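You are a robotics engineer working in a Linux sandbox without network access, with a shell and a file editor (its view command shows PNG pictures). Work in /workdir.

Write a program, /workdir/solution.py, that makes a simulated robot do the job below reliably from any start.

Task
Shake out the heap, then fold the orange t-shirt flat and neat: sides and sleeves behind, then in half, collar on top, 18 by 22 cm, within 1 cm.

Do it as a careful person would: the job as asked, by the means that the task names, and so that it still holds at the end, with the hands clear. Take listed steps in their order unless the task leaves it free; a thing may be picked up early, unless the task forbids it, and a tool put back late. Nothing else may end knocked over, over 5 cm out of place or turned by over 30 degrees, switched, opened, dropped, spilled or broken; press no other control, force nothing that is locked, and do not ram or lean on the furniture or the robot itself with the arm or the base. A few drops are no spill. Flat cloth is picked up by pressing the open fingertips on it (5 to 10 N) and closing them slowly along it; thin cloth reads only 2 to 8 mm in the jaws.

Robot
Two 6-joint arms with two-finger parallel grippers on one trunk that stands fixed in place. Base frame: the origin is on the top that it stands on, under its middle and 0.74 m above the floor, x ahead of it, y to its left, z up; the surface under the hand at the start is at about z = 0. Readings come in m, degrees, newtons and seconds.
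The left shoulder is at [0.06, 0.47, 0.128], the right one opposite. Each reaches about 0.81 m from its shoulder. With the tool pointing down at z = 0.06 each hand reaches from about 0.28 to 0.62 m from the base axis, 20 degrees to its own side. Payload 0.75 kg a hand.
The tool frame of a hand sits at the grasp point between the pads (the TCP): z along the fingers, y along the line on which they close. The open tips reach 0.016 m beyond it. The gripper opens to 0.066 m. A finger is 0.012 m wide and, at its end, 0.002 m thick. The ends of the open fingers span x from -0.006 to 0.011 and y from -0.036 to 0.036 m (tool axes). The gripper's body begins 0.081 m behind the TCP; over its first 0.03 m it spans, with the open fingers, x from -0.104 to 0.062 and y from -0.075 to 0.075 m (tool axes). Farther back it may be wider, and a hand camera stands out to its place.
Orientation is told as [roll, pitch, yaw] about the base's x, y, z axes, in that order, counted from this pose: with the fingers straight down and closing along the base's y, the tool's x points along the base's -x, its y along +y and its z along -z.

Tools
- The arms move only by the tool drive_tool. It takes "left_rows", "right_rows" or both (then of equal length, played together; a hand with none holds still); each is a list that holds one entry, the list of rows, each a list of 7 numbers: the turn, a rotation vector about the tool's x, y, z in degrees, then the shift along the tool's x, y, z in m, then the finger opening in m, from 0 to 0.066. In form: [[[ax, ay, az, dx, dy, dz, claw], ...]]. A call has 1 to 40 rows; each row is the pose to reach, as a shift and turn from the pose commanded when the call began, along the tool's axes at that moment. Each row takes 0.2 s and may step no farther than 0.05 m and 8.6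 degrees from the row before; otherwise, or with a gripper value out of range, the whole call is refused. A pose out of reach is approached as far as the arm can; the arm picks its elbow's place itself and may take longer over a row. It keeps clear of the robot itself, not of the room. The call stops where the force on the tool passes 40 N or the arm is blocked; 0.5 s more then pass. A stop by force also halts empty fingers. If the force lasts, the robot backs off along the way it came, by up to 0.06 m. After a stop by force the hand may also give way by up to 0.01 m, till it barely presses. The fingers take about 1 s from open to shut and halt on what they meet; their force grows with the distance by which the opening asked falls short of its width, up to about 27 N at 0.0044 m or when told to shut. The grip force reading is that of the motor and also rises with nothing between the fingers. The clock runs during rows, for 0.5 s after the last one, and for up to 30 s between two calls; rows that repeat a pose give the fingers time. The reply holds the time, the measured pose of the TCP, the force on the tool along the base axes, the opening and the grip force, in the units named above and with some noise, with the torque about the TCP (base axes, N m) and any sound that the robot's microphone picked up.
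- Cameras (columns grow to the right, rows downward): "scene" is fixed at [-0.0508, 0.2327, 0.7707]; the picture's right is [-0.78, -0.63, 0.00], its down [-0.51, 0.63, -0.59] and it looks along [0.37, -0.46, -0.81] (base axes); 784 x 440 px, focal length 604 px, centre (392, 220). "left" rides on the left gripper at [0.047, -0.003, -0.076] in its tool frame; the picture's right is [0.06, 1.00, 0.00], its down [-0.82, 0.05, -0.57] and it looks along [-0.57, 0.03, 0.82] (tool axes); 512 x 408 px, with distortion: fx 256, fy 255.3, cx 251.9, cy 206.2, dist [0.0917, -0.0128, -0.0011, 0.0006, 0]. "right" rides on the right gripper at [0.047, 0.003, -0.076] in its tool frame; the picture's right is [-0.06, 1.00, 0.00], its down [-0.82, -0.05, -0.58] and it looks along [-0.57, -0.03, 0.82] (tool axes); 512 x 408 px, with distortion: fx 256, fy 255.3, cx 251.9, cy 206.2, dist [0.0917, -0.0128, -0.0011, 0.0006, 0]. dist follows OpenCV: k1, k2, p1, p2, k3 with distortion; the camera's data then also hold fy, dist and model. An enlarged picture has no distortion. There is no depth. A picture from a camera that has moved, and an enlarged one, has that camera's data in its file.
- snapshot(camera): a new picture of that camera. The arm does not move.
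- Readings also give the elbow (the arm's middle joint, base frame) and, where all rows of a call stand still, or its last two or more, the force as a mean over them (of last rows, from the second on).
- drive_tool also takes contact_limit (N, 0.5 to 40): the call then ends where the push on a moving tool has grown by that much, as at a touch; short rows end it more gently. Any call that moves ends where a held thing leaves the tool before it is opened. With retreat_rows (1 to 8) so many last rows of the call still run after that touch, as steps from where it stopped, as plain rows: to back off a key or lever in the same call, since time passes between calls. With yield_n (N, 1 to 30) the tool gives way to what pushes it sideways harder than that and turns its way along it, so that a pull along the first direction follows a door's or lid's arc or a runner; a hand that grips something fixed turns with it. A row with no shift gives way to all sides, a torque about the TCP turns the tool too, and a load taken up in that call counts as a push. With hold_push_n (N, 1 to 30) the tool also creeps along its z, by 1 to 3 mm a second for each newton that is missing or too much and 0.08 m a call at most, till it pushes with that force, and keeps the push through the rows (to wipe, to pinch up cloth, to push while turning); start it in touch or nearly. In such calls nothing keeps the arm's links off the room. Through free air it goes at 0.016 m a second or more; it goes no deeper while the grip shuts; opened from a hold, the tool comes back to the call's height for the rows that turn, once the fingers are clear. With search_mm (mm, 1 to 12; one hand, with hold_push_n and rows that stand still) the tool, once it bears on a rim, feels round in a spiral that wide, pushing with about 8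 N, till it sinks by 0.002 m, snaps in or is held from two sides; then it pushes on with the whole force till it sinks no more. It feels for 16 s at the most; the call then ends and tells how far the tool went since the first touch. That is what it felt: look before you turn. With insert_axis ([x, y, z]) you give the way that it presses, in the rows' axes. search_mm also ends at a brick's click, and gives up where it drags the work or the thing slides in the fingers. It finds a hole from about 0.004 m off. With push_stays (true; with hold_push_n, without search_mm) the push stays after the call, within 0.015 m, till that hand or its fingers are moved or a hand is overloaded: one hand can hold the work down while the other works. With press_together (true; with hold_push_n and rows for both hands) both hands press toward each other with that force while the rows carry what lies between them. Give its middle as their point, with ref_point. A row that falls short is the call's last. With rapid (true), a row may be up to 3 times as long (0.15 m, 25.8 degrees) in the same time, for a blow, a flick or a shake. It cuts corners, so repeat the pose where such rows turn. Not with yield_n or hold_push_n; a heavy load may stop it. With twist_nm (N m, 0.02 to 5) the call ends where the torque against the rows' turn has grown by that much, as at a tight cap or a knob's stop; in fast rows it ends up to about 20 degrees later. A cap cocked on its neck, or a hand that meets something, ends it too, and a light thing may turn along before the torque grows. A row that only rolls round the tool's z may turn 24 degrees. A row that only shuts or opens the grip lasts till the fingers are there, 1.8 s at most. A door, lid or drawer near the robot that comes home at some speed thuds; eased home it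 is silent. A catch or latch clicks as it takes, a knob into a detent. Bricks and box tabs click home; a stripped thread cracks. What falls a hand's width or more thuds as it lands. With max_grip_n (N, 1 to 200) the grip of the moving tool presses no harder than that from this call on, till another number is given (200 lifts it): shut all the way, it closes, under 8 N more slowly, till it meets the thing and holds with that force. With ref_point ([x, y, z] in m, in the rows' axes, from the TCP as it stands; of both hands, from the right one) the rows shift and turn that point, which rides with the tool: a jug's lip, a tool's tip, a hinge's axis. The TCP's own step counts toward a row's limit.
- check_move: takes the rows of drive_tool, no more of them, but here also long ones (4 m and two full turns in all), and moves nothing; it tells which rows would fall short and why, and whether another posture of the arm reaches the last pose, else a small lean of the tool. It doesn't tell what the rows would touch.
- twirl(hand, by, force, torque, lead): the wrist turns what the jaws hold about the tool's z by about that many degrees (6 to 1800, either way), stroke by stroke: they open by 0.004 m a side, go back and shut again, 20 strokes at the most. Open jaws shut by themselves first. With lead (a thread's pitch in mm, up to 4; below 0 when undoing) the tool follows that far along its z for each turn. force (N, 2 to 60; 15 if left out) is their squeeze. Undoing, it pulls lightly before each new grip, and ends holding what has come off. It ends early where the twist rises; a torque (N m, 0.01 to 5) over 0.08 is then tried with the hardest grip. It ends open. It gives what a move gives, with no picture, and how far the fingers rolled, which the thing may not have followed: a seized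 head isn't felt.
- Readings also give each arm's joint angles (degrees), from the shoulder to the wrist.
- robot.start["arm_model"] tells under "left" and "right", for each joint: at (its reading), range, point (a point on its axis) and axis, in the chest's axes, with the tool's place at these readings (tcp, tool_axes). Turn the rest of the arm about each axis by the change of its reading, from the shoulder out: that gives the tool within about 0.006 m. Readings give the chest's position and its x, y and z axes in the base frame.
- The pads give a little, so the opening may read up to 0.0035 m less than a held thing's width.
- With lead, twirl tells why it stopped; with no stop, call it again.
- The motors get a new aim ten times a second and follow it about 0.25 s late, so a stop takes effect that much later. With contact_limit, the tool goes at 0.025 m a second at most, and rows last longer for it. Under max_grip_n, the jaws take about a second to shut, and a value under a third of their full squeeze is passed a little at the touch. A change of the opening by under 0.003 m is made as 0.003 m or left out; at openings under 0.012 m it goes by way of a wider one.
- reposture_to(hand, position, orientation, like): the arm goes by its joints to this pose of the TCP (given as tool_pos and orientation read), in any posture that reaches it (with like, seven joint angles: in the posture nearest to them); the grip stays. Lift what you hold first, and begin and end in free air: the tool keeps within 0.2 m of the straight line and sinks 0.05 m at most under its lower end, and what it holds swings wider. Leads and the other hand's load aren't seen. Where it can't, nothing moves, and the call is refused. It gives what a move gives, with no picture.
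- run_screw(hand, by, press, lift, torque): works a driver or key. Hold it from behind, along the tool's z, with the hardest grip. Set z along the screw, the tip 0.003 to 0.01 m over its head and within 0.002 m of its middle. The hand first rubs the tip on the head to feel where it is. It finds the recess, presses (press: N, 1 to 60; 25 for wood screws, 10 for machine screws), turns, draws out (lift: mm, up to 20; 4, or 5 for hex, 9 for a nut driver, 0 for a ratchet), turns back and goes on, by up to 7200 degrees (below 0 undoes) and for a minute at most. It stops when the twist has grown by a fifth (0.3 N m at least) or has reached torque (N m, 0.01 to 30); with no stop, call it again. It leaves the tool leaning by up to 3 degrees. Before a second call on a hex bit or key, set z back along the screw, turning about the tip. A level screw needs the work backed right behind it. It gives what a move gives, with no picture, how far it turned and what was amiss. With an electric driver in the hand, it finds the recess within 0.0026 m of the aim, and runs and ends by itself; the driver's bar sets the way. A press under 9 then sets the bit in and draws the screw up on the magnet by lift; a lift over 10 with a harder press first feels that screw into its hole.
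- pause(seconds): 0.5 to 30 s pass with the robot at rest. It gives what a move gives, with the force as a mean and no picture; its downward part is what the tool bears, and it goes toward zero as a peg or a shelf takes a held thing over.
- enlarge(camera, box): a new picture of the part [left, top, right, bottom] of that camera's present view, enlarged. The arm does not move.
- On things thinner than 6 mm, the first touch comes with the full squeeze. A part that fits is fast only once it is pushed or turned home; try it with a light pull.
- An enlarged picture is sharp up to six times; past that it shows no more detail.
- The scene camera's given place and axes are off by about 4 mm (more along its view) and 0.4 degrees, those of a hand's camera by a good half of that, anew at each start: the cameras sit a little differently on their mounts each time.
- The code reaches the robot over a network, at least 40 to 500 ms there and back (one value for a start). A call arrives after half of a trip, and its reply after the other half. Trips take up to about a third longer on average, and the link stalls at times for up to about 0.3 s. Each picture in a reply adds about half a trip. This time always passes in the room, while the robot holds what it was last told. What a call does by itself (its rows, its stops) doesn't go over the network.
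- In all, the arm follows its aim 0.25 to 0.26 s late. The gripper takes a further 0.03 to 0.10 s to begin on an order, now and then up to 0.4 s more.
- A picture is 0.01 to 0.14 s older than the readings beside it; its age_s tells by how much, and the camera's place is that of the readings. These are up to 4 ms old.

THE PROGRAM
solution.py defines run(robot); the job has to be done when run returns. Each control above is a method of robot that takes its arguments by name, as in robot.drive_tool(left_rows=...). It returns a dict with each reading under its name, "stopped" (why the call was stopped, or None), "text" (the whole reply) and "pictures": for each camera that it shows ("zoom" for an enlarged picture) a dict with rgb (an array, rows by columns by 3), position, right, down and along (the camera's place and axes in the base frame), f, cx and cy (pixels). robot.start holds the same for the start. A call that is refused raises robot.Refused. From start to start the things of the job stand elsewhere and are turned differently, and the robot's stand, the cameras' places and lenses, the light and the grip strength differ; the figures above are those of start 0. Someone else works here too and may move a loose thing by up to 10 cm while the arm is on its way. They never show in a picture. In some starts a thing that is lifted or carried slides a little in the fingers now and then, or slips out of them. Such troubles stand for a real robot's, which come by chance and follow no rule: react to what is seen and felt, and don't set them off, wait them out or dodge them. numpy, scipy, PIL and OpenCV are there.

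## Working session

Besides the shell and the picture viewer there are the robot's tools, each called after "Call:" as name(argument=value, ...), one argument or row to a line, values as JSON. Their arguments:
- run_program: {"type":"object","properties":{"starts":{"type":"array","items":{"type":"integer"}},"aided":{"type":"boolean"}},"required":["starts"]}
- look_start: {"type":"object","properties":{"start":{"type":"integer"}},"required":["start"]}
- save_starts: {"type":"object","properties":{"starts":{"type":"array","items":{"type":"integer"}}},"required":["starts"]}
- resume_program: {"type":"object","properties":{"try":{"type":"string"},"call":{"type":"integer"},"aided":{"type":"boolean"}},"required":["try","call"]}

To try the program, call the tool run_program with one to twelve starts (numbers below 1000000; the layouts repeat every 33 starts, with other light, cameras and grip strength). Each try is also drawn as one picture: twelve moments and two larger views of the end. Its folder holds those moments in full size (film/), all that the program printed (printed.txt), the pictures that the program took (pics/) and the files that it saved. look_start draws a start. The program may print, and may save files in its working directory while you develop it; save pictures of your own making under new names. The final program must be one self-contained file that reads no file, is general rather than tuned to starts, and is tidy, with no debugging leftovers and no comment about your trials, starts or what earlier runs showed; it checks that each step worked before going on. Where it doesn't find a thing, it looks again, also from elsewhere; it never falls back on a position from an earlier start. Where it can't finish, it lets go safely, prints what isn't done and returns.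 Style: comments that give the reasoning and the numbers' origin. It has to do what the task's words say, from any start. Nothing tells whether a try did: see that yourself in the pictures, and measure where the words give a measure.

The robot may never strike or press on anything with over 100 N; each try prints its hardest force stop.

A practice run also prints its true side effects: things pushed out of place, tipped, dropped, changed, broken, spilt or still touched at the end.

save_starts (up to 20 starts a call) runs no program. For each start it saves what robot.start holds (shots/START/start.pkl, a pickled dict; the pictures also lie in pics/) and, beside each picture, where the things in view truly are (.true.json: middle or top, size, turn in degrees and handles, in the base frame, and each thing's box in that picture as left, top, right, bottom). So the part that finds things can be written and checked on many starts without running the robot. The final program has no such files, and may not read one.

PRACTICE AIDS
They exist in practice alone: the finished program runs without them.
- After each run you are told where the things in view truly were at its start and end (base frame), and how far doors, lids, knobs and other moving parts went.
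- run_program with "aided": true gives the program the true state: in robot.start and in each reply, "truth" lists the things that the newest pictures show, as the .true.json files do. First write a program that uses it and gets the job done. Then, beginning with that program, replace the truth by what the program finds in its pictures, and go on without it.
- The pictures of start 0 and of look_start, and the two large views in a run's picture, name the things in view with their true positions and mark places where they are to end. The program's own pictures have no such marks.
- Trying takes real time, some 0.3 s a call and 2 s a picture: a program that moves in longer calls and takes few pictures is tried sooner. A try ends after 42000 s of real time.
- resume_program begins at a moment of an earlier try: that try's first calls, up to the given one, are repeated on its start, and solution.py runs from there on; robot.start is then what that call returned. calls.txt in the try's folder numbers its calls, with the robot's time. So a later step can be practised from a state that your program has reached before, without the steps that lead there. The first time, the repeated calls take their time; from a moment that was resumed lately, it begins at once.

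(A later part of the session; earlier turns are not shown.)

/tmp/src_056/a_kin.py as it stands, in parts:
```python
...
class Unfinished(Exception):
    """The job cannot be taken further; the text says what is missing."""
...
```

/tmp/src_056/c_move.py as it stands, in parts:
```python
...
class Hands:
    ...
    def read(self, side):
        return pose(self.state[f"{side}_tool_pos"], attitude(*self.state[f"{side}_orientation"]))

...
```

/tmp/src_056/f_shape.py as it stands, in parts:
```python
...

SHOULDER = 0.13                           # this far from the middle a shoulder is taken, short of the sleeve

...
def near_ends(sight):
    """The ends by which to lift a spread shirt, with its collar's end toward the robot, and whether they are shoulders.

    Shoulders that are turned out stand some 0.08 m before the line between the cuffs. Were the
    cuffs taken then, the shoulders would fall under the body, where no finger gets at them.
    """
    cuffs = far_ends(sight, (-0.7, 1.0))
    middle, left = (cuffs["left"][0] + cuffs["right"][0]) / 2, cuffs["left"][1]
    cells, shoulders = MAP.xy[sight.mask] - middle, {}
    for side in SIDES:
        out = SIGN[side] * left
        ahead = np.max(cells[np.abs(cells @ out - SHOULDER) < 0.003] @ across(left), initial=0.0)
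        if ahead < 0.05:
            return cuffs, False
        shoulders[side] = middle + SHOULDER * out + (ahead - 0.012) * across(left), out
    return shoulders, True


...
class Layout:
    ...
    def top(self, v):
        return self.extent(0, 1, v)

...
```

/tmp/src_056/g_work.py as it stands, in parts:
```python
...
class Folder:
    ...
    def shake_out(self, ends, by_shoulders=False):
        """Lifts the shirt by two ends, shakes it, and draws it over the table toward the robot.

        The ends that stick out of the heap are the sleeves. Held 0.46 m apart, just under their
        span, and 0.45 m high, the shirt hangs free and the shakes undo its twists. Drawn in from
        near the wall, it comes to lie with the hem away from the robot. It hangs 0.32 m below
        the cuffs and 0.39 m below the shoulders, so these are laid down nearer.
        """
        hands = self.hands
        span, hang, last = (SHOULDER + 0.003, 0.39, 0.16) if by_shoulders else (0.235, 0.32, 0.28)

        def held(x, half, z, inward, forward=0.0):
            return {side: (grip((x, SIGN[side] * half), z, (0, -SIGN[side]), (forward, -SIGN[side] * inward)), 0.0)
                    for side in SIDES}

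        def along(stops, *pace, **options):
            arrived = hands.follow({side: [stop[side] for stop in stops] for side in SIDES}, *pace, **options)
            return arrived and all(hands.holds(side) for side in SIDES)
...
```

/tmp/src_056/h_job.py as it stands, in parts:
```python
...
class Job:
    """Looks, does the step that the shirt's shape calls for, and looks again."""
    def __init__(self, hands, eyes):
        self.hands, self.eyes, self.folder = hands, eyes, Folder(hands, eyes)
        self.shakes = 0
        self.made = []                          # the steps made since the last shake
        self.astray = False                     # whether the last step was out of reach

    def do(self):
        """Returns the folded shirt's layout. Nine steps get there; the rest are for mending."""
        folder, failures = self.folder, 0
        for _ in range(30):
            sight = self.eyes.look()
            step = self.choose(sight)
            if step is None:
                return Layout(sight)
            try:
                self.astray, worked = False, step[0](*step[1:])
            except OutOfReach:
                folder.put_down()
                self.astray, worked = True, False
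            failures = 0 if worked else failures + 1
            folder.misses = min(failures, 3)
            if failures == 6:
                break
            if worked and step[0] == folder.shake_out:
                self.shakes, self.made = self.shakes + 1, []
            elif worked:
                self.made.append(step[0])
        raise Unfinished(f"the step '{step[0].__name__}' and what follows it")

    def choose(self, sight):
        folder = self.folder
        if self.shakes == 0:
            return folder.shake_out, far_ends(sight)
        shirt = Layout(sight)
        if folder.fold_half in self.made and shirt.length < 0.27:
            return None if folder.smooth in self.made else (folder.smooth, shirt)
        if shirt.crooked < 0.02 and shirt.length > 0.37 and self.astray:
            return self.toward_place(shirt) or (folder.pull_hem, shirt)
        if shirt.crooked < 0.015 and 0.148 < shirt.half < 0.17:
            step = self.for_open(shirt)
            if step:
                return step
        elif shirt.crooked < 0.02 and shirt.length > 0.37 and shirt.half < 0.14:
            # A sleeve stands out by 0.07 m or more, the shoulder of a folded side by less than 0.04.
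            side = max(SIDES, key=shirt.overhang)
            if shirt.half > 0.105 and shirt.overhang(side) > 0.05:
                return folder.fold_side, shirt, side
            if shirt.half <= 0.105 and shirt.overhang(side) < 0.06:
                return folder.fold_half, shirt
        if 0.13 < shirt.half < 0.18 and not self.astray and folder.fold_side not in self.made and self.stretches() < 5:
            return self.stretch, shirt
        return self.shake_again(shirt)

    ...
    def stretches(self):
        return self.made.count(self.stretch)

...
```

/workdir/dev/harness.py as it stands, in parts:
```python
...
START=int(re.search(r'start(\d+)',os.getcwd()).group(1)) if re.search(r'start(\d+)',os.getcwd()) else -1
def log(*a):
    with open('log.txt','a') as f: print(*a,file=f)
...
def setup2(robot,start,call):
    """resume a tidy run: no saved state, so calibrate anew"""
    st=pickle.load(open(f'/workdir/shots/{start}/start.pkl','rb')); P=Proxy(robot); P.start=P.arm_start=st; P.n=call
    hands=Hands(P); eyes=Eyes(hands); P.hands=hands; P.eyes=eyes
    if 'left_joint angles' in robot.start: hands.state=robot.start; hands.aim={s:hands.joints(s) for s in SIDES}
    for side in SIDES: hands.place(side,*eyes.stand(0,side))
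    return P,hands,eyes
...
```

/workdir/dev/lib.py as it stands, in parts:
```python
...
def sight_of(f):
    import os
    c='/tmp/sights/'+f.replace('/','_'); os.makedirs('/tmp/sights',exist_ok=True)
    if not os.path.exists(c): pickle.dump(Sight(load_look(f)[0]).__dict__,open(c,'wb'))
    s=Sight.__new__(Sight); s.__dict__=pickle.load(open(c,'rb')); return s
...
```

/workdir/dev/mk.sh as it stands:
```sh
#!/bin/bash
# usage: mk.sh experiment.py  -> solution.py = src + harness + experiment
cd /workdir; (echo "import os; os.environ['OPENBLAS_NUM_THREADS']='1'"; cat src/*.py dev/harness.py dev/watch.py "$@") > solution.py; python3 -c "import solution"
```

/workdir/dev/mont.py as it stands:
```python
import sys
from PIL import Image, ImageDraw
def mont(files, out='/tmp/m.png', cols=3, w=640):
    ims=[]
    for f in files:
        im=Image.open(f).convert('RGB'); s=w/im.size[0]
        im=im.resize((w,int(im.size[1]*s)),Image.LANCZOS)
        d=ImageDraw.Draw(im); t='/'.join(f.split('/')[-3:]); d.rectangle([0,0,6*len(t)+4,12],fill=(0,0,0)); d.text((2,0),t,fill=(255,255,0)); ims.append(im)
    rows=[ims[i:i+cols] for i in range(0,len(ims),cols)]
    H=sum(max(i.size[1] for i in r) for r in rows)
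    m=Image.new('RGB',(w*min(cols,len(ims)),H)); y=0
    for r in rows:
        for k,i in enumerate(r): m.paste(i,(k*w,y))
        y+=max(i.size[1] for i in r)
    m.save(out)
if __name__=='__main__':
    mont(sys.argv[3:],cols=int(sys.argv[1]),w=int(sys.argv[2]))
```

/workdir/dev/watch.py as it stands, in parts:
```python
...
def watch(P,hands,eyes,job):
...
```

View /tmp/m.png

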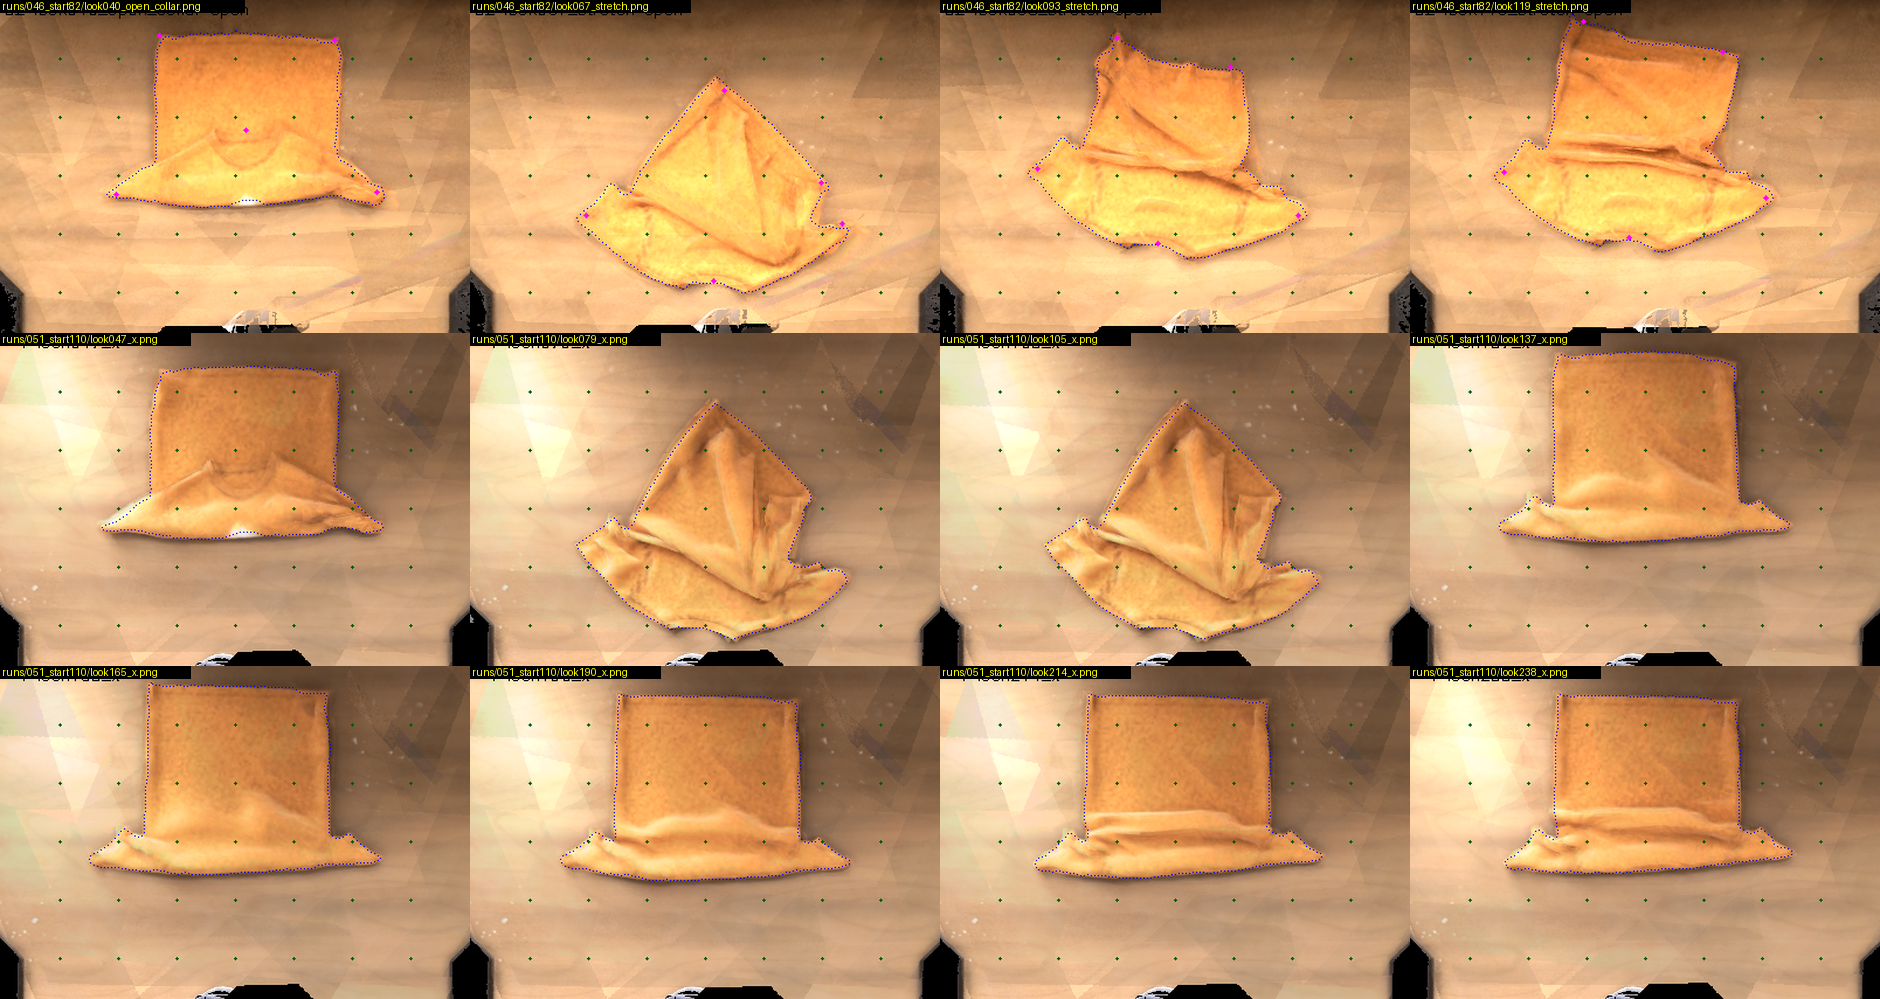

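```bash
cd /workdir; python3 - <<'E'
import re
def sub(f,a,b):
    t=open(f).read(); assert t.count(a)==1,(f,a,t.count(a)); open(f,'w').write(t.replace(a,b))
sub('src/f_shape.py','SHOULDER = 0.13                           # this far from the middle a shoulder is taken, short of the sleeve','SHOULDER = 0.15                           # this far from the middle a shoulder is taken, above the body\'s side')
sub('src/f_shape.py','stand some 0.08 m before','stand some 0.06 m before')
sub('src/f_shape.py','if ahead < 0.05:','if ahead < 0.04:')
sub('src/g_work.py','''(SHOULDER + 0.003, 0.39, 0.16) if by_shoulders''','''(SHOULDER + 0.003, 0.38, 0.16) if by_shoulders''')
sub('src/g_work.py','0.39 m below the shoulders','0.38 m below the shoulders')
sub('src/h_job.py','''        self.made = []                          # the steps made since the last shake
''','''        self.made = []                          # the steps made since the last shake
        self.folding = False                    # whether a side's fold has been begun since then
''')
sub('src/h_job.py','''            try:
                self.astray, worked = False''','''            self.folding |= step[0] == folder.fold_side
            try:
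                self.astray, worked = False''')
sub('src/h_job.py','self.shakes, self.made = self.shakes + 1, []','self.shakes, self.made, self.folding = self.shakes + 1, [], False')
sub('src/h_job.py','elif shirt.crooked < 0.02 and shirt.length > 0.37 and shirt.half < 0.14:','elif self.folding and shirt.crooked < 0.02 and shirt.length > 0.37 and shirt.half < 0.14:')
sub('src/h_job.py','''        if 0.13 < shirt.half < 0.18 and not self.astray and folder.fold_side not in self.made and self.stretches() < 5:
            return self.stretch, shirt
''','''        # Where the outline is over 0.04 m from a rectangle's, the hem's corners cannot be told for sure.
        if (0.13 < shirt.half < 0.18 and shirt.crooked < 0.04 and not self.astray
                and folder.fold_side not in self.made and self.stretches() < 4):
            return self.stretch, shirt
''')
E
cat > dev/x21.py <<'E'
def run(robot):
    P,hands,eyes=setup2(robot,START,54); job=Job(hands,eyes); watch(P,hands,eyes,job); job.shakes=1; f=job.folder
    job.made=[f.open_collar]; f.openings=1; ch=job.choose; seen=[]
    def choose(sight):
        step=ch(sight); seen.append(step)
        if step[0]==f.fold_side or len(seen)>3: raise Unfinished('enough')
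        return step
    job.choose=choose
    try: job.do()
    except Unfinished as e: print(e)
E
cat dev/dry.py; bash dev/mk.sh dev/x21.py; python3 - <<'E'
import sys; sys.path.insert(0,'/workdir/dev')
from lib import *
for f in ['046_start82/look067_stretch','051_start110/look079_x','056_start130/look082_x','056_start130/look049_x','051_start110/look047_x','051_start110/look137_x','057_start130/look074_stretch','056_start130/look156_x']:
    S=sight_of('runs/'+f+'.pkl'); e,b=near_ends(S); print(f,b,[(v[0],v[1]) for v in e.values()])
E
```

```text
# dry run of an experiment: a fake robot that checks row limits; looks come from saved files
import sys,os; sys.path.insert(0,'/workdir/dev')
from lib import *
os.chdir('/workdir'); exec(open('dev/watch.py').read()); exec(open(sys.argv[1]).read()); files=[os.path.abspath(f) for f in sys.argv[2:]]; os.chdir('/tmp')
st=pickle.load(open('/workdir/runs/012_start5/state/33.pkl','rb'))
class Fake:
    start=st['start']; Refused=RuntimeError; rows=0
    def reply(s):
        r=dict(st['state'],stopped=None,text='')
        for side in SIDES:
            q=s.hands.aim[side]; r[side+'_joint angles']=np.insert(np.degrees(q),2,0); r[side+"_width"]=max(s.hands.opening[side],0.003); r[side+"_finger_force"]=20
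        return r
    def reposture_to(s,**k): return s.reply()
    def drive_tool(s,**k):
        lim=3 if k.get('rapid') else 1
        for n,v in k.items():
            if n.endswith('_rows'):
                Ts=[np.eye(4)]+[pose(r[3:6],rotation(np.radians(r[:3]))) for r in v[0]]; g=np.array([gap(a,b) for a,b in zip(Ts,Ts[1:])]).max(0)
                assert g[0]<0.05*lim and g[1]<8.6*lim and len(v[0])<=40,(g,len(v[0]))
        s.rows+=len(v[0]) if n.endswith('_rows') else 0
        return s.reply()
def get(f):
    if f.endswith(".sight"): s=Sight.__new__(Sight); s.__dict__=pickle.load(open(f,"rb")); return s
    return Sight(load_look(f)[0])
Eyes.stillness=lambda s,*a:3.0
sights={f:get(f) for f in set(files)}
for START in (0,3,5):
    fk=Fake(); it=iter(files)
    def setup(robot,resume=None):
        hands=Hands(fk); fk.hands=hands; eyes=Eyes(hands)
        def look():
            for k in range(4): eyes.go(k)
            return sights[next(it)]
        eyes.look=look; eyes.moved=lambda:0.0; return fk,hands,eyes
    keep=lambda *a:None; log=lambda *a:print(*a) if START==0 and a[0]=="STEP" else None
    t0=time.time()
    try: run(fk); print(START,'ok',fk.rows,round(time.time()-t0,1))
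    except Exception: print(START,traceback.format_exc()[-700:])
046_start82/look067_stretch True [(array([0.168, 0.142]), array([0.069, 0.998])), (array([ 0.146, -0.157]), array([-0.069, -0.998]))]
051_start110/look079_x True [(array([0.154, 0.139]), array([0.093, 0.996])), (array([ 0.12 , -0.159]), array([-0.093, -0.996]))]
056_start130/look082_x True [(array([0.128, 0.135]), array([-0.009,  1.   ])), (array([ 0.138, -0.165]), array([ 0.009, -1.   ]))]
056_start130/look049_x False [(array([0.265, 0.2  ]), array([-0.009,  1.   ])), (array([ 0.268, -0.229]), array([ 0.009, -1.   ]))]
051_start110/look047_x False [(array([0.269, 0.212]), array([-0.004,  1.   ])), (array([ 0.272, -0.234]), array([ 0.004, -1.   ]))]
051_start110/look137_x False [(array([0.271, 0.232]), array([-0.012,  1.   ])), (array([ 0.276, -0.228]), array([ 0.012, -1.   ]))]
057_start130/look074_stretch False [(array([0.281, 0.205]), array([-0.042,  0.999])), (array([ 0.292, -0.232]), array([ 0.042, -0.999]))]
056_start130/look156_x True [(array([0.142, 0.124]), array([-0.072,  0.997])), (array([ 0.164, -0.175]), array([ 0.072, -0.997]))]
```

Call:
resume_program(
  try="056_start130",
  call=54,
  aided=true,
)

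```text
start 130: the program ran to its end; ended at 230 s after 92 calls; force stops 0; side effects: none; picture: runs/058_start130/film.png
truly, at the start (base frame, m): orange t-shirt middle [0.287, 0.042, 0.032], its own corners (two of the hem, then the upper outer ends) [[0.208, 0.041, 0.001], [0.281, 0.046, 0.001], [0.332, -0.059, 0.001], [0.236, 0.122, 0.001]], the middle of its top edge [0.37, 0.015, 0.005], 21% lying open
truly, at the end (base frame, m): orange t-shirt middle [0.258, -0.006, 0.004], its own corners (two of the hem, then the upper outer ends) [[0.468, 0.161, 0.005], [0.491, -0.144, 0.002], [0.172, -0.247, 0.009], [0.16, 0.218, 0.007]], the middle of its top edge [0.064, -0.021, 0.002], 96% lying open
enough
```

```bash
cd /workdir; grep -E 'STEP|PINCH|MOVED|CARRY|stopped=[^N]' runs/058_start130/log.txt | cut -c1-200; python3 dev/mont.py 2 800 runs/058_start130/look*.png
```

```text
STEP shake_out half 0.163 len 0.294 crooked 0.069 at [ 0.373 -0.005] turn -5.6 over 0.076 0.063 size [0.331 0.306] white 0 rect [0.322 0.366]
MOVED False 
PINCH True [0.0025, 0.0029]
STEP spread_sleeves half 0.157 len 0.437 crooked 0.004 at [0.525 0.019] turn -3.7 over 0.077 0.077 size [0.41  0.422] white 0 rect [0.438 0.469]
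MOVED False 
PINCH True [0.0025, 0.0025]
CARRY True 
STEP pull_shoulders half 0.159 len 0.427 crooked 0.004 at [0.516 0.025] turn -4.4 over 0.081 0.086 size [0.425 0.416] white 0 rect [0.428 0.485]
MOVED False 
PINCH True [0.0029, 0.0025]
CARRY True 
STEP pull_hem half 0.157 len 0.424 crooked 0.005 at [0.485 0.02 ] turn -4.9 over 0.081 0.082 size [0.416 0.416] white 0 rect [0.426 0.477]
```

View /tmp/m.png

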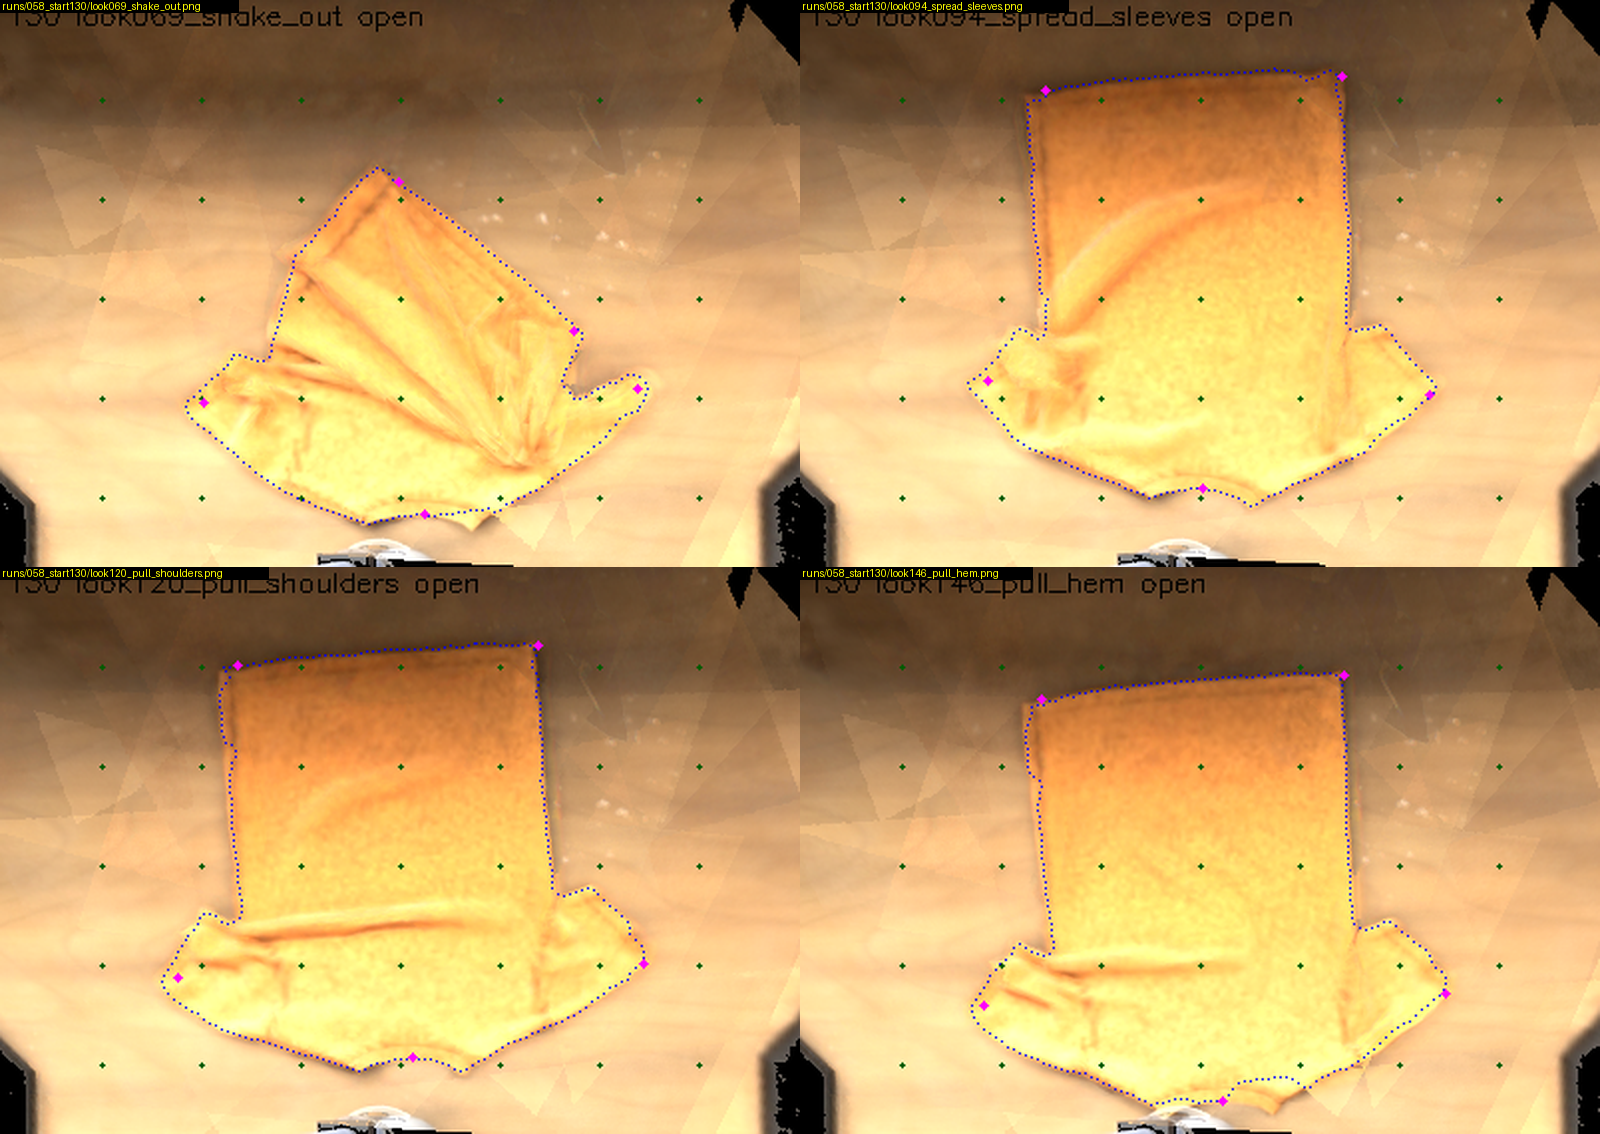

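```bash
cd /workdir; sed -n 38,60p runs/051_start110/calls.txt | tr '\n' ';'; sed -i 's/len(seen)>3/len(seen)>1/' dev/x21.py; bash dev/mk.sh dev/x21.py
```

```text
38 55.4 s drive_tool;39 55.5 s snapshot;40 55.7 s snapshot;41 60.5 s drive_tool;42 63.1 s drive_tool;43 65.8 s drive_tool;44 67.0 s drive_tool;45 67.9 s drive_tool;46 68.7 s drive_tool;47 68.8 s snapshot;48 73.0 s drive_tool;49 74.3 s drive_tool;50 75.7 s drive_tool;51 77.5 s drive_tool;52 78.7 s drive_tool;53 79.9 s drive_tool;54 81.2 s drive_tool;55 83.8 s drive_tool;56 83.9 s snapshot;57 84.1 s snapshot;58 84.5 s snapshot;59 87.4 s drive_tool;60 87.5 s snapshot;
```

Call:
resume_program(
  try="051_start110",
  call=54,
  aided=true,
)

```text
start 110: the program ran to its end; ended at 141 s after 40 calls; force stops 0; side effects: none; picture: runs/059_start110/film.png
truly, at the start (base frame, m): orange t-shirt middle [0.293, -0.008, 0.032], its own corners (two of the hem, then the upper outer ends) [[0.215, -0.023, 0.001], [0.286, -0.006, 0.001], [0.354, -0.101, 0.001], [0.229, 0.061, 0.001]], the middle of its top edge [0.379, -0.021, 0.005], 21% lying open
truly, at the end (base frame, m): orange t-shirt middle [0.301, 0.009, 0.004], its own corners (two of the hem, then the upper outer ends) [[0.516, 0.161, 0.005], [0.521, -0.138, 0.002], [0.199, -0.221, 0.013], [0.228, 0.224, 0.003]], the middle of its top edge [0.112, 0.014, 0.002], 94% lying open
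enough
```

```bash
cd /workdir; d=$(ls -d runs/*_start110 | tail -1); echo $d; grep -E 'STEP|PINCH|MOVED|CARRY|stopped=[^N]' $d/log.txt | cut -c1-200; python3 dev/mont.py 2 700 $d/look*.png
```

```text
runs/059_start110
STEP shake_out half 0.127 len 0.358 crooked 0.038 at [ 0.426 -0.08 ] turn 18.5 over 0.099 0.108 size [0.35  0.348] white 0 rect [0.361 0.378]
MOVED False 
PINCH True [0.0027, 0.0023]
STEP spread_sleeves half 0.158 len 0.435 crooked 0.004 at [0.524 0.003] turn 0.6 over 0.074 0.085 size [0.405 0.431] white 0 rect [0.452 0.457]
```

View /tmp/m.png

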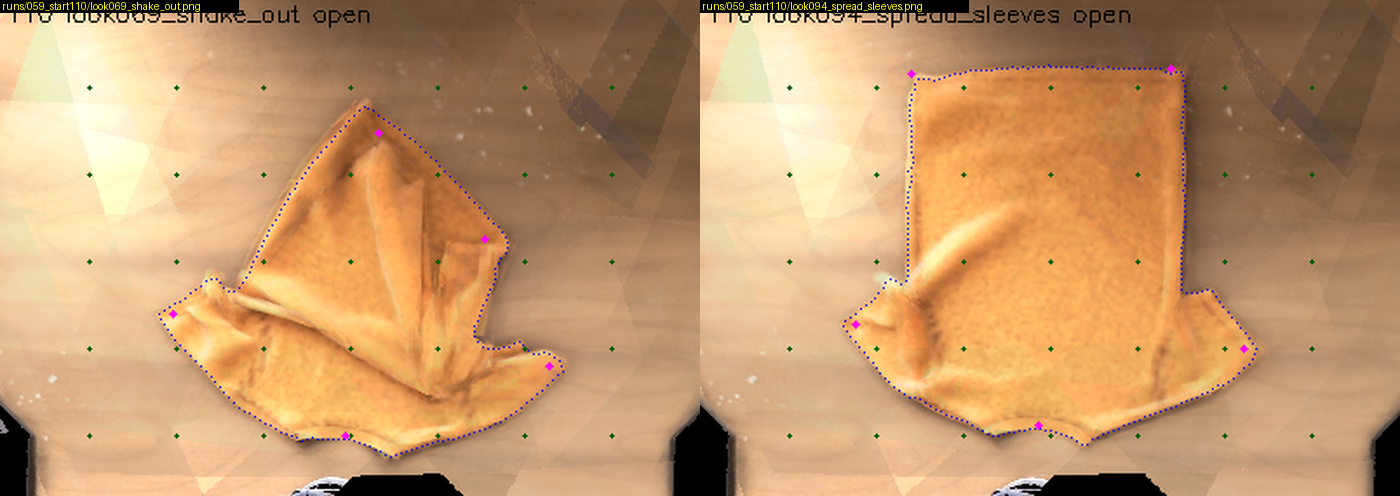

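```bash
cd /workdir; cat > dev/heldend.py <<'E'
import re,glob,json,numpy as np
np.set_printoptions(linewidth=220,suppress=True,precision=2)
for step,k in (('fold_sidel',1),('fold_sider',-1),('fold_half',0)):
    R=[]
    for d in sorted(glob.glob('runs/050_start*')):
        txt=open(d+'/log.txt').read(); S={}
        for m in re.finditer(r'^SNAP %s (\w+) hands (.*?) own (.*?) neck (.*?) corners (.*?) z (\S+) w (.*)$'%step,txt,re.M):
            S[m[1]]=dict(h=np.array(json.loads(m[2])),o=np.array(json.loads(m[3])),n=json.loads(m[4]),c=np.array(json.loads(m[5])))
        if 'held' not in S or 'end' not in S: continue
        def crease(t):
            c=S[t]['c']
            if k==0: c=c[np.argsort(-c[:,0])]; top=c[:2][np.argsort(c[:2,1])]; return [*top[:,0],c[2:,0].mean()]
            c=c[np.argsort(c[:,0])]; return [max(k*c[:2,1]),max(k*c[2:,1])]
        if k: hh=0 if k>0 else 1; pred=[(k*S['shut']['h'][i][1]+k*S['held']['h'][i][1])/2 for i in (hh,1-hh)]
        else: pred=[*((S['shut']['h'][::-1,0]+S['held']['h'][::-1,0])/2),S['down']['n'][0],S['held']['n'][0],S['end']['n'][0]]
        R.append([int(d.split('start')[1]),*pred,*crease('held'),*crease('end')])
    R=np.array(R); print(step,'start | midpoint of the hands\' ways | crease held | crease end'); print(R.round().astype(int),R.mean(0).round(1),R.std(0).round(1),sep='\n')
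E
python3 dev/heldend.py
```

```text
fold_sidel start | midpoint of the hands' ways | crease held | crease end
[[100  94  97  90  77  82  85]
 [101  92  96  77  78  79  77]
 [102  92  96  83  79  83  80]
 [103  92  96  72  74  73  75]
 [104  92  97  90  68  95  68]
 [106  92  97  87  56  85  57]
 [ 94  92  97  85  75  91  80]
 [ 95  92  97  99  75  99  77]
 [ 96  94  96  90  68  89  77]
 [ 97  92  97  78  75  82  82]
 [ 99  91  97  89  54  97  54]]
[99.7 92.3 96.7 85.5 70.8 86.8 73.8]
[3.7 0.7 0.5 7.2 8.2 7.7 9.6]
fold_sider start | midpoint of the hands' ways | crease held | crease end
[[100  92  96  85  56  87  57]
 [101  92  96  89  57  89  79]
 [102  92  97  96  82  98  90]
 [103  92  96  89  67  82  67]
 [104  92  94  85  81  87  81]
 [106  92  96  75  70  78  80]
 [ 94  92  96  92  82  93  84]
 [ 95  91  96  82  43  82  77]
 [ 96  92  97  91  78  95  83]
 [ 97  92  96  97  87 101  88]
 [ 99  91  96  82  59  82  59]]
[99.7 91.9 96.1 87.5 69.3 88.5 76.8]
[ 3.7  0.5  0.7  6.2 13.4  7.1 10.6]
fold_half start | midpoint of the hands' ways | crease held | crease end
[[100 232 232 423  75  49 215 207  -2 216 207  -2]
 [101 231 232 425  84  48 209 218   3 212 219   3]
 [102 230 232 417  82  42 208 208  -8 209 209  -8]
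 [103 232 232 412  74  64 210 211 -10 211 212 -10]
 [104 232 232 420  82  39 200 213  -5 201 214  -5]
 [106 232 232 415  90  48 204 211  -9 206 214  -9]
 [ 94 232 232 415  79  58 210 210  -2 210 211  -2]
 [ 95 232 232 422  85  42 210 212   2 211 215   2]
 [ 96 232 232 411  87  53 207 205  -8 208 207  -8]
 [ 97 231 232 413  85  47 207 201 -10 208 204 -10]
 [ 99 230 230 406 111  56 209 221  -4 211 223  -4]]
[ 99.7 231.6 231.8 416.3  84.9  49.6 208.1 210.6  -4.6 209.4 212.3  -4.6]
[3.7 0.8 0.7 5.5 9.4 7.2 3.6 5.3 4.5 3.6 5.3 4.5]
```

```bash
cd /workdir; tail -25 dev/results.txt; for f in offs downview gripview midshift snapview; do echo "--- $f"; head -c 1500 dev/$f.py; done; ls runs | grep -E '^04[3-9]' | tr '\n' ' '; ls runs/*/snap*.pkl 2>/dev/null | wc -l; ls runs/*/snap*.pkl | cut -d/ -f2 | uniq -c
```

```text
{'start': 52, 'run': '023_start52', 'call': 38, 'w': 0.04, 'slide': 0.02, 'z': 0.005, 'tilt': 8} ok=False z 11.2/ 9.8  7.0/ 3.0 w [0.0, 0.0] hem0 0.543 xs [0.257 0.271 0.507 0.521] neck [0.355, -0.019, 0.006] top 0.029 open 0.67 024_start52
{'start': 56, 'run': '023_start56', 'call': 38, 'w': 0.04, 'slide': 0.02, 'z': 0.005, 'tilt': 8} ok=False z 10.8/11.2  4.3/ 7.9 w [0.0, 1.9] hem0 0.546 xs [0.278 0.282 0.509 0.543] neck [0.37, 0.007, 0.006] top 0.027 open 0.69 025_start56
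{'start': 52, 'run': '023_start52', 'call': 38, 'z': 0.006} ok=False z 12.0/11.7 10.4/ 9.4 w [1.3, 0.3] hem0 0.543 xs [0.258 0.264 0.515 0.521] neck [0.361, -0.018, 0.006] top 0.033 open 0.67 026_start52
{'start': 52, 'run': '023_start52', 'call': 38, 'slide': -0.015} ok=False z 10.0/ 8.0  7.2/ 4.3 w [1.3, 3.8] hem0 0.543 xs [0.275 0.287 0.525 0.534] neck [0.371, -0.024, 0.006] top 0.027 open 0.68 027_start52
{'start': 52, 'run': '023_start52', 'call': 38, 'w': 0.032, 'far': 0.008, 'tilt': 10, 'z': 0.004} ok=False z 10.4/10.2  8.3/ 7.2 w [1.3, 0.0] hem0 0.543 xs [0.257 0.274 0.514 0.524] neck [0.358, -0.02, 0.006] top 0.032 open 0.67 028_start52
{'start': 56, 'run': '023_start56', 'call': 38, 'z': 0.006} ok=False z 11.3/12.5  9.0/ 9.8 w [0.0, 2.1] hem0 0.546 xs [0.281 0.285 0.513 0.551] neck [0.379, 0.005, 0.006] top 0.027 open 0.69 029_start56
{'start': 56, 'run': '023_start56', 'call': 38, 'slide': -0.015} ok=True z  8.3/10.2  5.6/ 7.7 w [2.5, 2.3] hem0 0.546 xs [0.201 0.25  0.518 0.553] neck [0.132, 0.04, 0.002] top 0.023 open 0.95 030_start56
{'start': 56, 'run': '023_start56', 'call': 38, 'w': 0.032, 'far': 0.008, 'tilt': 10, 'z': 0.004} ok=False z 10.4/11.1  8.2/ 8.9 w [0.0, 0.0] hem0 0.546 xs [0.274 0.277 0.506 0.542] neck [0.367, 0.007, 0.006] top 0.027 open 0.68 031_start56
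{'start': 52, 'run': '023_start52', 'call': 38, 'slide': -0.023, 'z': 0.0045} ok=True z 11.0/10.4  7.7/ 6.1 w [1.3, 3.2] hem0 0.543 xs [0.2   0.212 0.509 0.528] neck [0.109, -0.007, 0.002] top 0.022 open 0.95 032_start52
{'start': 52, 'run': '023_start52', 'call': 38, 'slide': -0.015, 'z': 0.004, 'tilt': 11} ok=False z 12.3/12.1  8.7/ 6.3 w [1.3, 0.0] hem0 0.543 xs [0.257 0.29  0.504 0.531] neck [0.361, -0.022, 0.006] top 0.028 open 0.68 033_start52
{'start': 52, 'run': '023_start52', 'call': 38, 'slide': -0.023, 'w': 0.056, 'z': 0.0035, 'far': -0.005} ok=True z 10.9/ 9.6  8.3/ 5.9 w [2.2, 2.9] hem0 0.543 xs [0.192 0.211 0.496 0.519] neck [0.099, -0.006, 0.002] top 0.022 open 0.94 034_start52
{'start': 56, 'run': '023_start56', 'call': 38, 'slide': -0.023, 'z': 0.0045} ok=False z  9.7/10.9  5.7/ 8.0 w [0.0, 2.7] hem0 0.546 xs [0.286 0.303 0.519 0.554] neck [0.385, 0.004, 0.006] top 0.026 open 0.67 035_start56
{'start': 56, 'run': '023_start56', 'call': 38, 'slide': -0.015, 'z': 0.004, 'tilt': 11} ok=True z 11.6/12.4  7.8/ 9.6 w [2.1, 2.9] hem0 0.546 xs [0.199 0.244 0.262 0.449] neck [0.109, 0.041, 0.007] top 0.042 open 0.68 036_start56
{'start': 56, 'run': '023_start56', 'call': 38, 'slide': -0.023, 'w': 0.056, 'z': 0.0035, 'far': -0.005} ok=True z  9.7/10.9  6.5/ 8.1 w [2.5, 2.7] hem0 0.546 xs [0.184 0.254 0.26  0.448] neck [0.122, 0.038, 0.003] top 0.04 open 0.67 037_start56
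{'start': 52, 'run': '023_start52', 'call': 38, 'back': 1} ok=False z 10.0/ 8.2  8.0/ 5.3 w [1.9, 0.0] hem0 0.543 xs [0.254 0.277 0.498 0.517] neck [0.35, -0.022, 0.006] top 0.028 open 0.68 038_start52
{'start': 52, 'run': '023_start52', 'call': 38, 'slide': -0.023, 'z': 0.0045, 'hem1': [[0.544, 0.115], [0.536, -0.189]], 'hem2': [[0.544, 0.115], [0.536, -0.188]]} ok=True z 10.8/10.1  7.6/ 5.3 w [1.3, 3.5] hem0 0.543 xs [0.203 0.215 0.511 0.529] neck [0.11, -0.006, 0.002] top 0.022 open 0.95 039_start52
{'start': 56, 'run': '023_start56', 'call': 38, 'slide': -0.015, 'z': 0.004, 'tilt': 11, 'back': 1, 'hem1': [[0.553, 0.132], [0.523, -0.174]], 'hem2': [[0.553, 0.132], [0.523, -0.174]]} ok=False z 11.4/12.6  7.5/ 8.4 w [2.1, 2.3] hem0 0.546 xs [0.305 0.311 0.523 0.553] neck [0.393, 0.009, 0.006] top 0.027 open 0.66 040_start56
{'start': 56, 'run': '023_start56', 'call': 38, 'slide': -0.015, 'hem1': [[0.556, 0.132], [0.525, -0.173]], 'hem2': [[0.556, 0.132], [0.525, -0.173]]} ok=True z  8.5/10.3  5.4/ 7.5 w [2.5, 2.3] hem0 0.546 xs [0.198 0.25  0.518 0.552] neck [0.13, 0.04, 0.002] top 0.023 open 0.95 041_start56
{'start': 56, 'run': '023_start56', 'call': 38, 'slide': -0.023, 'w': 0.056, 'z': 0.0035, 'far': -0.005, 'back': 1, 'hem1': [[0.56, 0.133], [0.532, -0.173]], 'hem2': [[0.56, 0.133], [0.532, -0.173]]} ok=False z  9.5/11.1  6.7/ 7.8 w [1.9, 1.9] hem0 0.546 xs [0.314 0.325 0.532 0.56 ] neck [0.403, 0.008, 0.006] top 0.027 open 0.66 042_start56
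{'start': 56, 'run': '023_start56', 'call': 38, 'z': -0.002, 'tilt': 0, 'back': 1, 'hem1': [[0.552, 0.081], [0.428, -0.195]], 'hem2': [[0.518, 0.022], [0.311, -0.188]]} ok=False z  3.7/ 6.0  2.9/ 6.2 w [8.9, 4.0] hem0 0.546 xs [0.295 0.304 0.307 0.519] neck [0.369, 0.002, 0.008] top 0.038 open 0.47 043_start56
{'start': 52, 'run': '023_start52', 'call': 38, 'z': -0.002, 'tilt': 0, 'back': 1, 'hem1': [[0.494, 0.14], [0.527, -0.154]], 'hem2': [[0.408, 0.175], [0.51, -0.091]]} ok=False z  6.4/ 5.3  6.5/ 4.3 w [3.8, 3.5] hem0 0.543 xs [0.282 0.294 0.405 0.51 ] neck [0.361, -0.02, 0.01] top 0.037 open 0.53 044_start52
--- offs
import sys,re
for r in sys.argv[1:]:
    out=[]; cur=None
    for l in open(f'runs/{r}/log.txt'):
        m=re.match(r'#(\d+) (\w+) rows=(\d+) (.*?) t=',l)
        if m: out.append(f"| {m[1]}{'G' if 'grip' in m[4] else 'R' if 'rapid' in m[4] else 'P' if m[2]!='drive_tool' else ''}{'' if 'stopped=None' in l else '!'}")
        m=re.search(r'tips \[(.*?)\] off \[(.*?)\]',l)
        if m: out.append(str(round(float(m[2].split()[2]))))
    print(r,' '.join(out)[:900])
--- downview
import sys,re; sys.path.insert(0,'/workdir/dev')
from lib import *
ims=[]
for step,cam in zip(sys.argv[2].split(','),sys.argv[3].split(',')):
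  for d in sorted(glob.glob(f'runs/{sys.argv[1]}_start*')):
    f=sorted(glob.glob(d+f'/snap*{step}_down.pkl'))[-1]; S=load_snap(f); vs=S["views"]; v=next(v for v in vs if v.camera==cam)
    s=sight_of(sorted(glob.glob(d+f'/look*{step}.pkl'))[-1]); c=tips(S['where'][cam])
    g=Grid(0.0006,(c[0]-0.085,c[0]+0.045),(c[1]-0.06,c[1]+0.06)); rgb,u=v.on_table(g,float(sys.argv[4])); im=u8(rgb*(140/np.median(rgb[...,1])))
    for p in outline(s.mask):
        i=g.index(p).round().astype(int)
        if 0<=i[0]<g.shape[0] and 0<=i[1]<g.shape[1]: cv2.circle(im,(int(i[1]),int(i[0])),1,(0,0,255),-1)
    cv2.circle(im,tuple(g.index(c[:2]).round().astype(int)[::-1].tolist()),2,(0,255,0),-1)
    cv2.putText(im,f'{d[-2:]} {step}',(3,12),0,0.45,(0,0,0)); ims.append(im)
tile(ims,6)
--- gripview
import sys; sys.path.insert(0,'/workdir/dev')
from lib import *
import re
ims=[]
for d in sorted(glob.glob(f'runs/{sys.argv[1]}_start*')):
    H=re.findall(r'SNAP fold_half down hands (\[\[.*?\]\])',open(d+'/log.txt').read()); W=re.findall(r'SNAP fold_half shut .* w (\[.*\])',open(d+'/log.txt').read())
    for n,f in enumerate(sorted(glob.glob(d+'/look*_fold_half.pkl'))):
        vs,t=load_look(f); S=sight_of(f); L=Layout(S); s=0.0007
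        U,Vv=np.meshgrid(np.arange(0.28,0.46,s),np.arange(0.115,-0.115,-s),indexing='ij'); xy=L.xy(U,Vv)
        g=Grid(0.001,(0.04,0.35),(-0.2,0.2)); rgb,_=vs[0].on_table(g,0.012); im=u8(rgb*(150/np.median(rgb[...,1]))); Y=im[...,1].astype(np.float32); im=u8(im*0.9+(1.0*(Y-blur(Y,12)))[...,None]); ix=g.index(xy).astype(np.float32); im=cv2.remap(im,ix[...,1],ix[...,0],1)
        px=lambda uv:np.c_[(0.115-uv[:,1])/s,(uv[:,0]-0.28)/s].round().astype(np.int32)
        cv2.polylines(im,[px(L.uv(outline(S.mask)))],True,(0,255,0))
        if n<len(H):
            for u,v in np.array(eval(H[n]))/1000:
                for du in (-0.021,0.021): cv2.polylines(im,[px(np.array([[u+du,v-0.006],[u+du,v+0.006]]))],False,(0,0,255),2)
        cv2.putText(im,d[14:]+' '+(W[n] if n<len(W) else ''),(3,12),0,0.45,(0,0,0)); ims.append(im)
tile(ims,5)
--- midshift
import sys; sys.path.insert(0,'/workdir/dev')
from lib import *
for r in sys.argv[1:]:
    s=r.split('start')[1]; f=f'runs/023_start{s}/look040_open_collar.pkl'; S=sight_of(f); L=Layout(S); then=[v for v in load_look(f)[0] if v.camera=='scene'][0]
    for k in (1,2):
        try: vs,t=load_look(f'runs/{r}/mid{k}.pkl')
        except FileNotFoundError: continue
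        now=vs[2]; now.true,span=then.true,60; region=grown(S.mask,0.004)&(L.uv(MAP.xy)[...,0]<0.13)
        old,new=(texture(*v.on_table(MAP,CLOTH),MAP.cell)[0] for v in (then,now))
        m=cv2.matchTemplate(np.pad(new,span),old*region,cv2.TM_CCORR); p=np.unravel_index(m.argmax(),m.shape); d=np.hypot(*(np.indices(m.shape)-span))*0.002
        print(r,k,'shift',(np.array(p)-span)*2,'peak',m.max().round(),'near',m[d<0.025].max().round(),'far',m[d>=0.025].max().round(),np.round(t[0]['own_corners'],3)[:2,:2].tolist())
--- snapview
import sys; sys.path.insert(0,'/workdir/dev')
from lib import *
# snapview.py run starts(comma) step phases(comma) cams(comma) cols [scale]
ims=[]
for s in sys.argv[2].split(','):
    for ph in sys.argv[4].split(','):
        f=sorted(glob.glob(f'runs/{sys.argv[1]}_start{s}/snap*{sys.argv[3]}_{ph}.pkl'))[-1]; d=load_snap(f); vs,t=d["views"],d["truth"]
        for v in vs:
            if v.camera not in sys.argv[5].split(','): continue
            im=u8(v.rgb*(150/np.median(v.rgb[...,1]))).copy()
            for m in list(t[0]['own_corners'])+[t[0]['neck']]: cv2.circle(im,tuple(v.pixel(np.array(m)).round().astype(int).tolist()),4,(255,0,255),-1)
            cv2.putText(im,f'{s} {ph} {v.camera}',(3,16),0,0.6,(0,0,0),2)
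            k=float(sys.argv[7]) if len(sys.argv)>7 else 1
            ims.append(cv2.resize(im,None,fx=k,fy=k,interpolation=cv2.INTER_AREA))
tile(ims,int(sys.argv[6]))
043_start56 044_start52 045_start52 045_start56 045_start72 045_start73 045_start74 045_start75 045_start76 045_start77 045_start78 045_start79 045_start80 045_start81 046_start82 046_start83 046_start84 046_start85 046_start86 046_start87 046_start88 046_start89 046_start90 046_start91 046_start92 046_start93 047_start84 048_start84 049_start90 108
      9 046_start82
      9 046_start83
      9 046_start84
      9 046_start85
      9 046_start86
      9 046_start87
      9 046_start88
      9 046_start89
      9 046_start90
      9 046_start91
      9 046_start92
      9 046_start93
```

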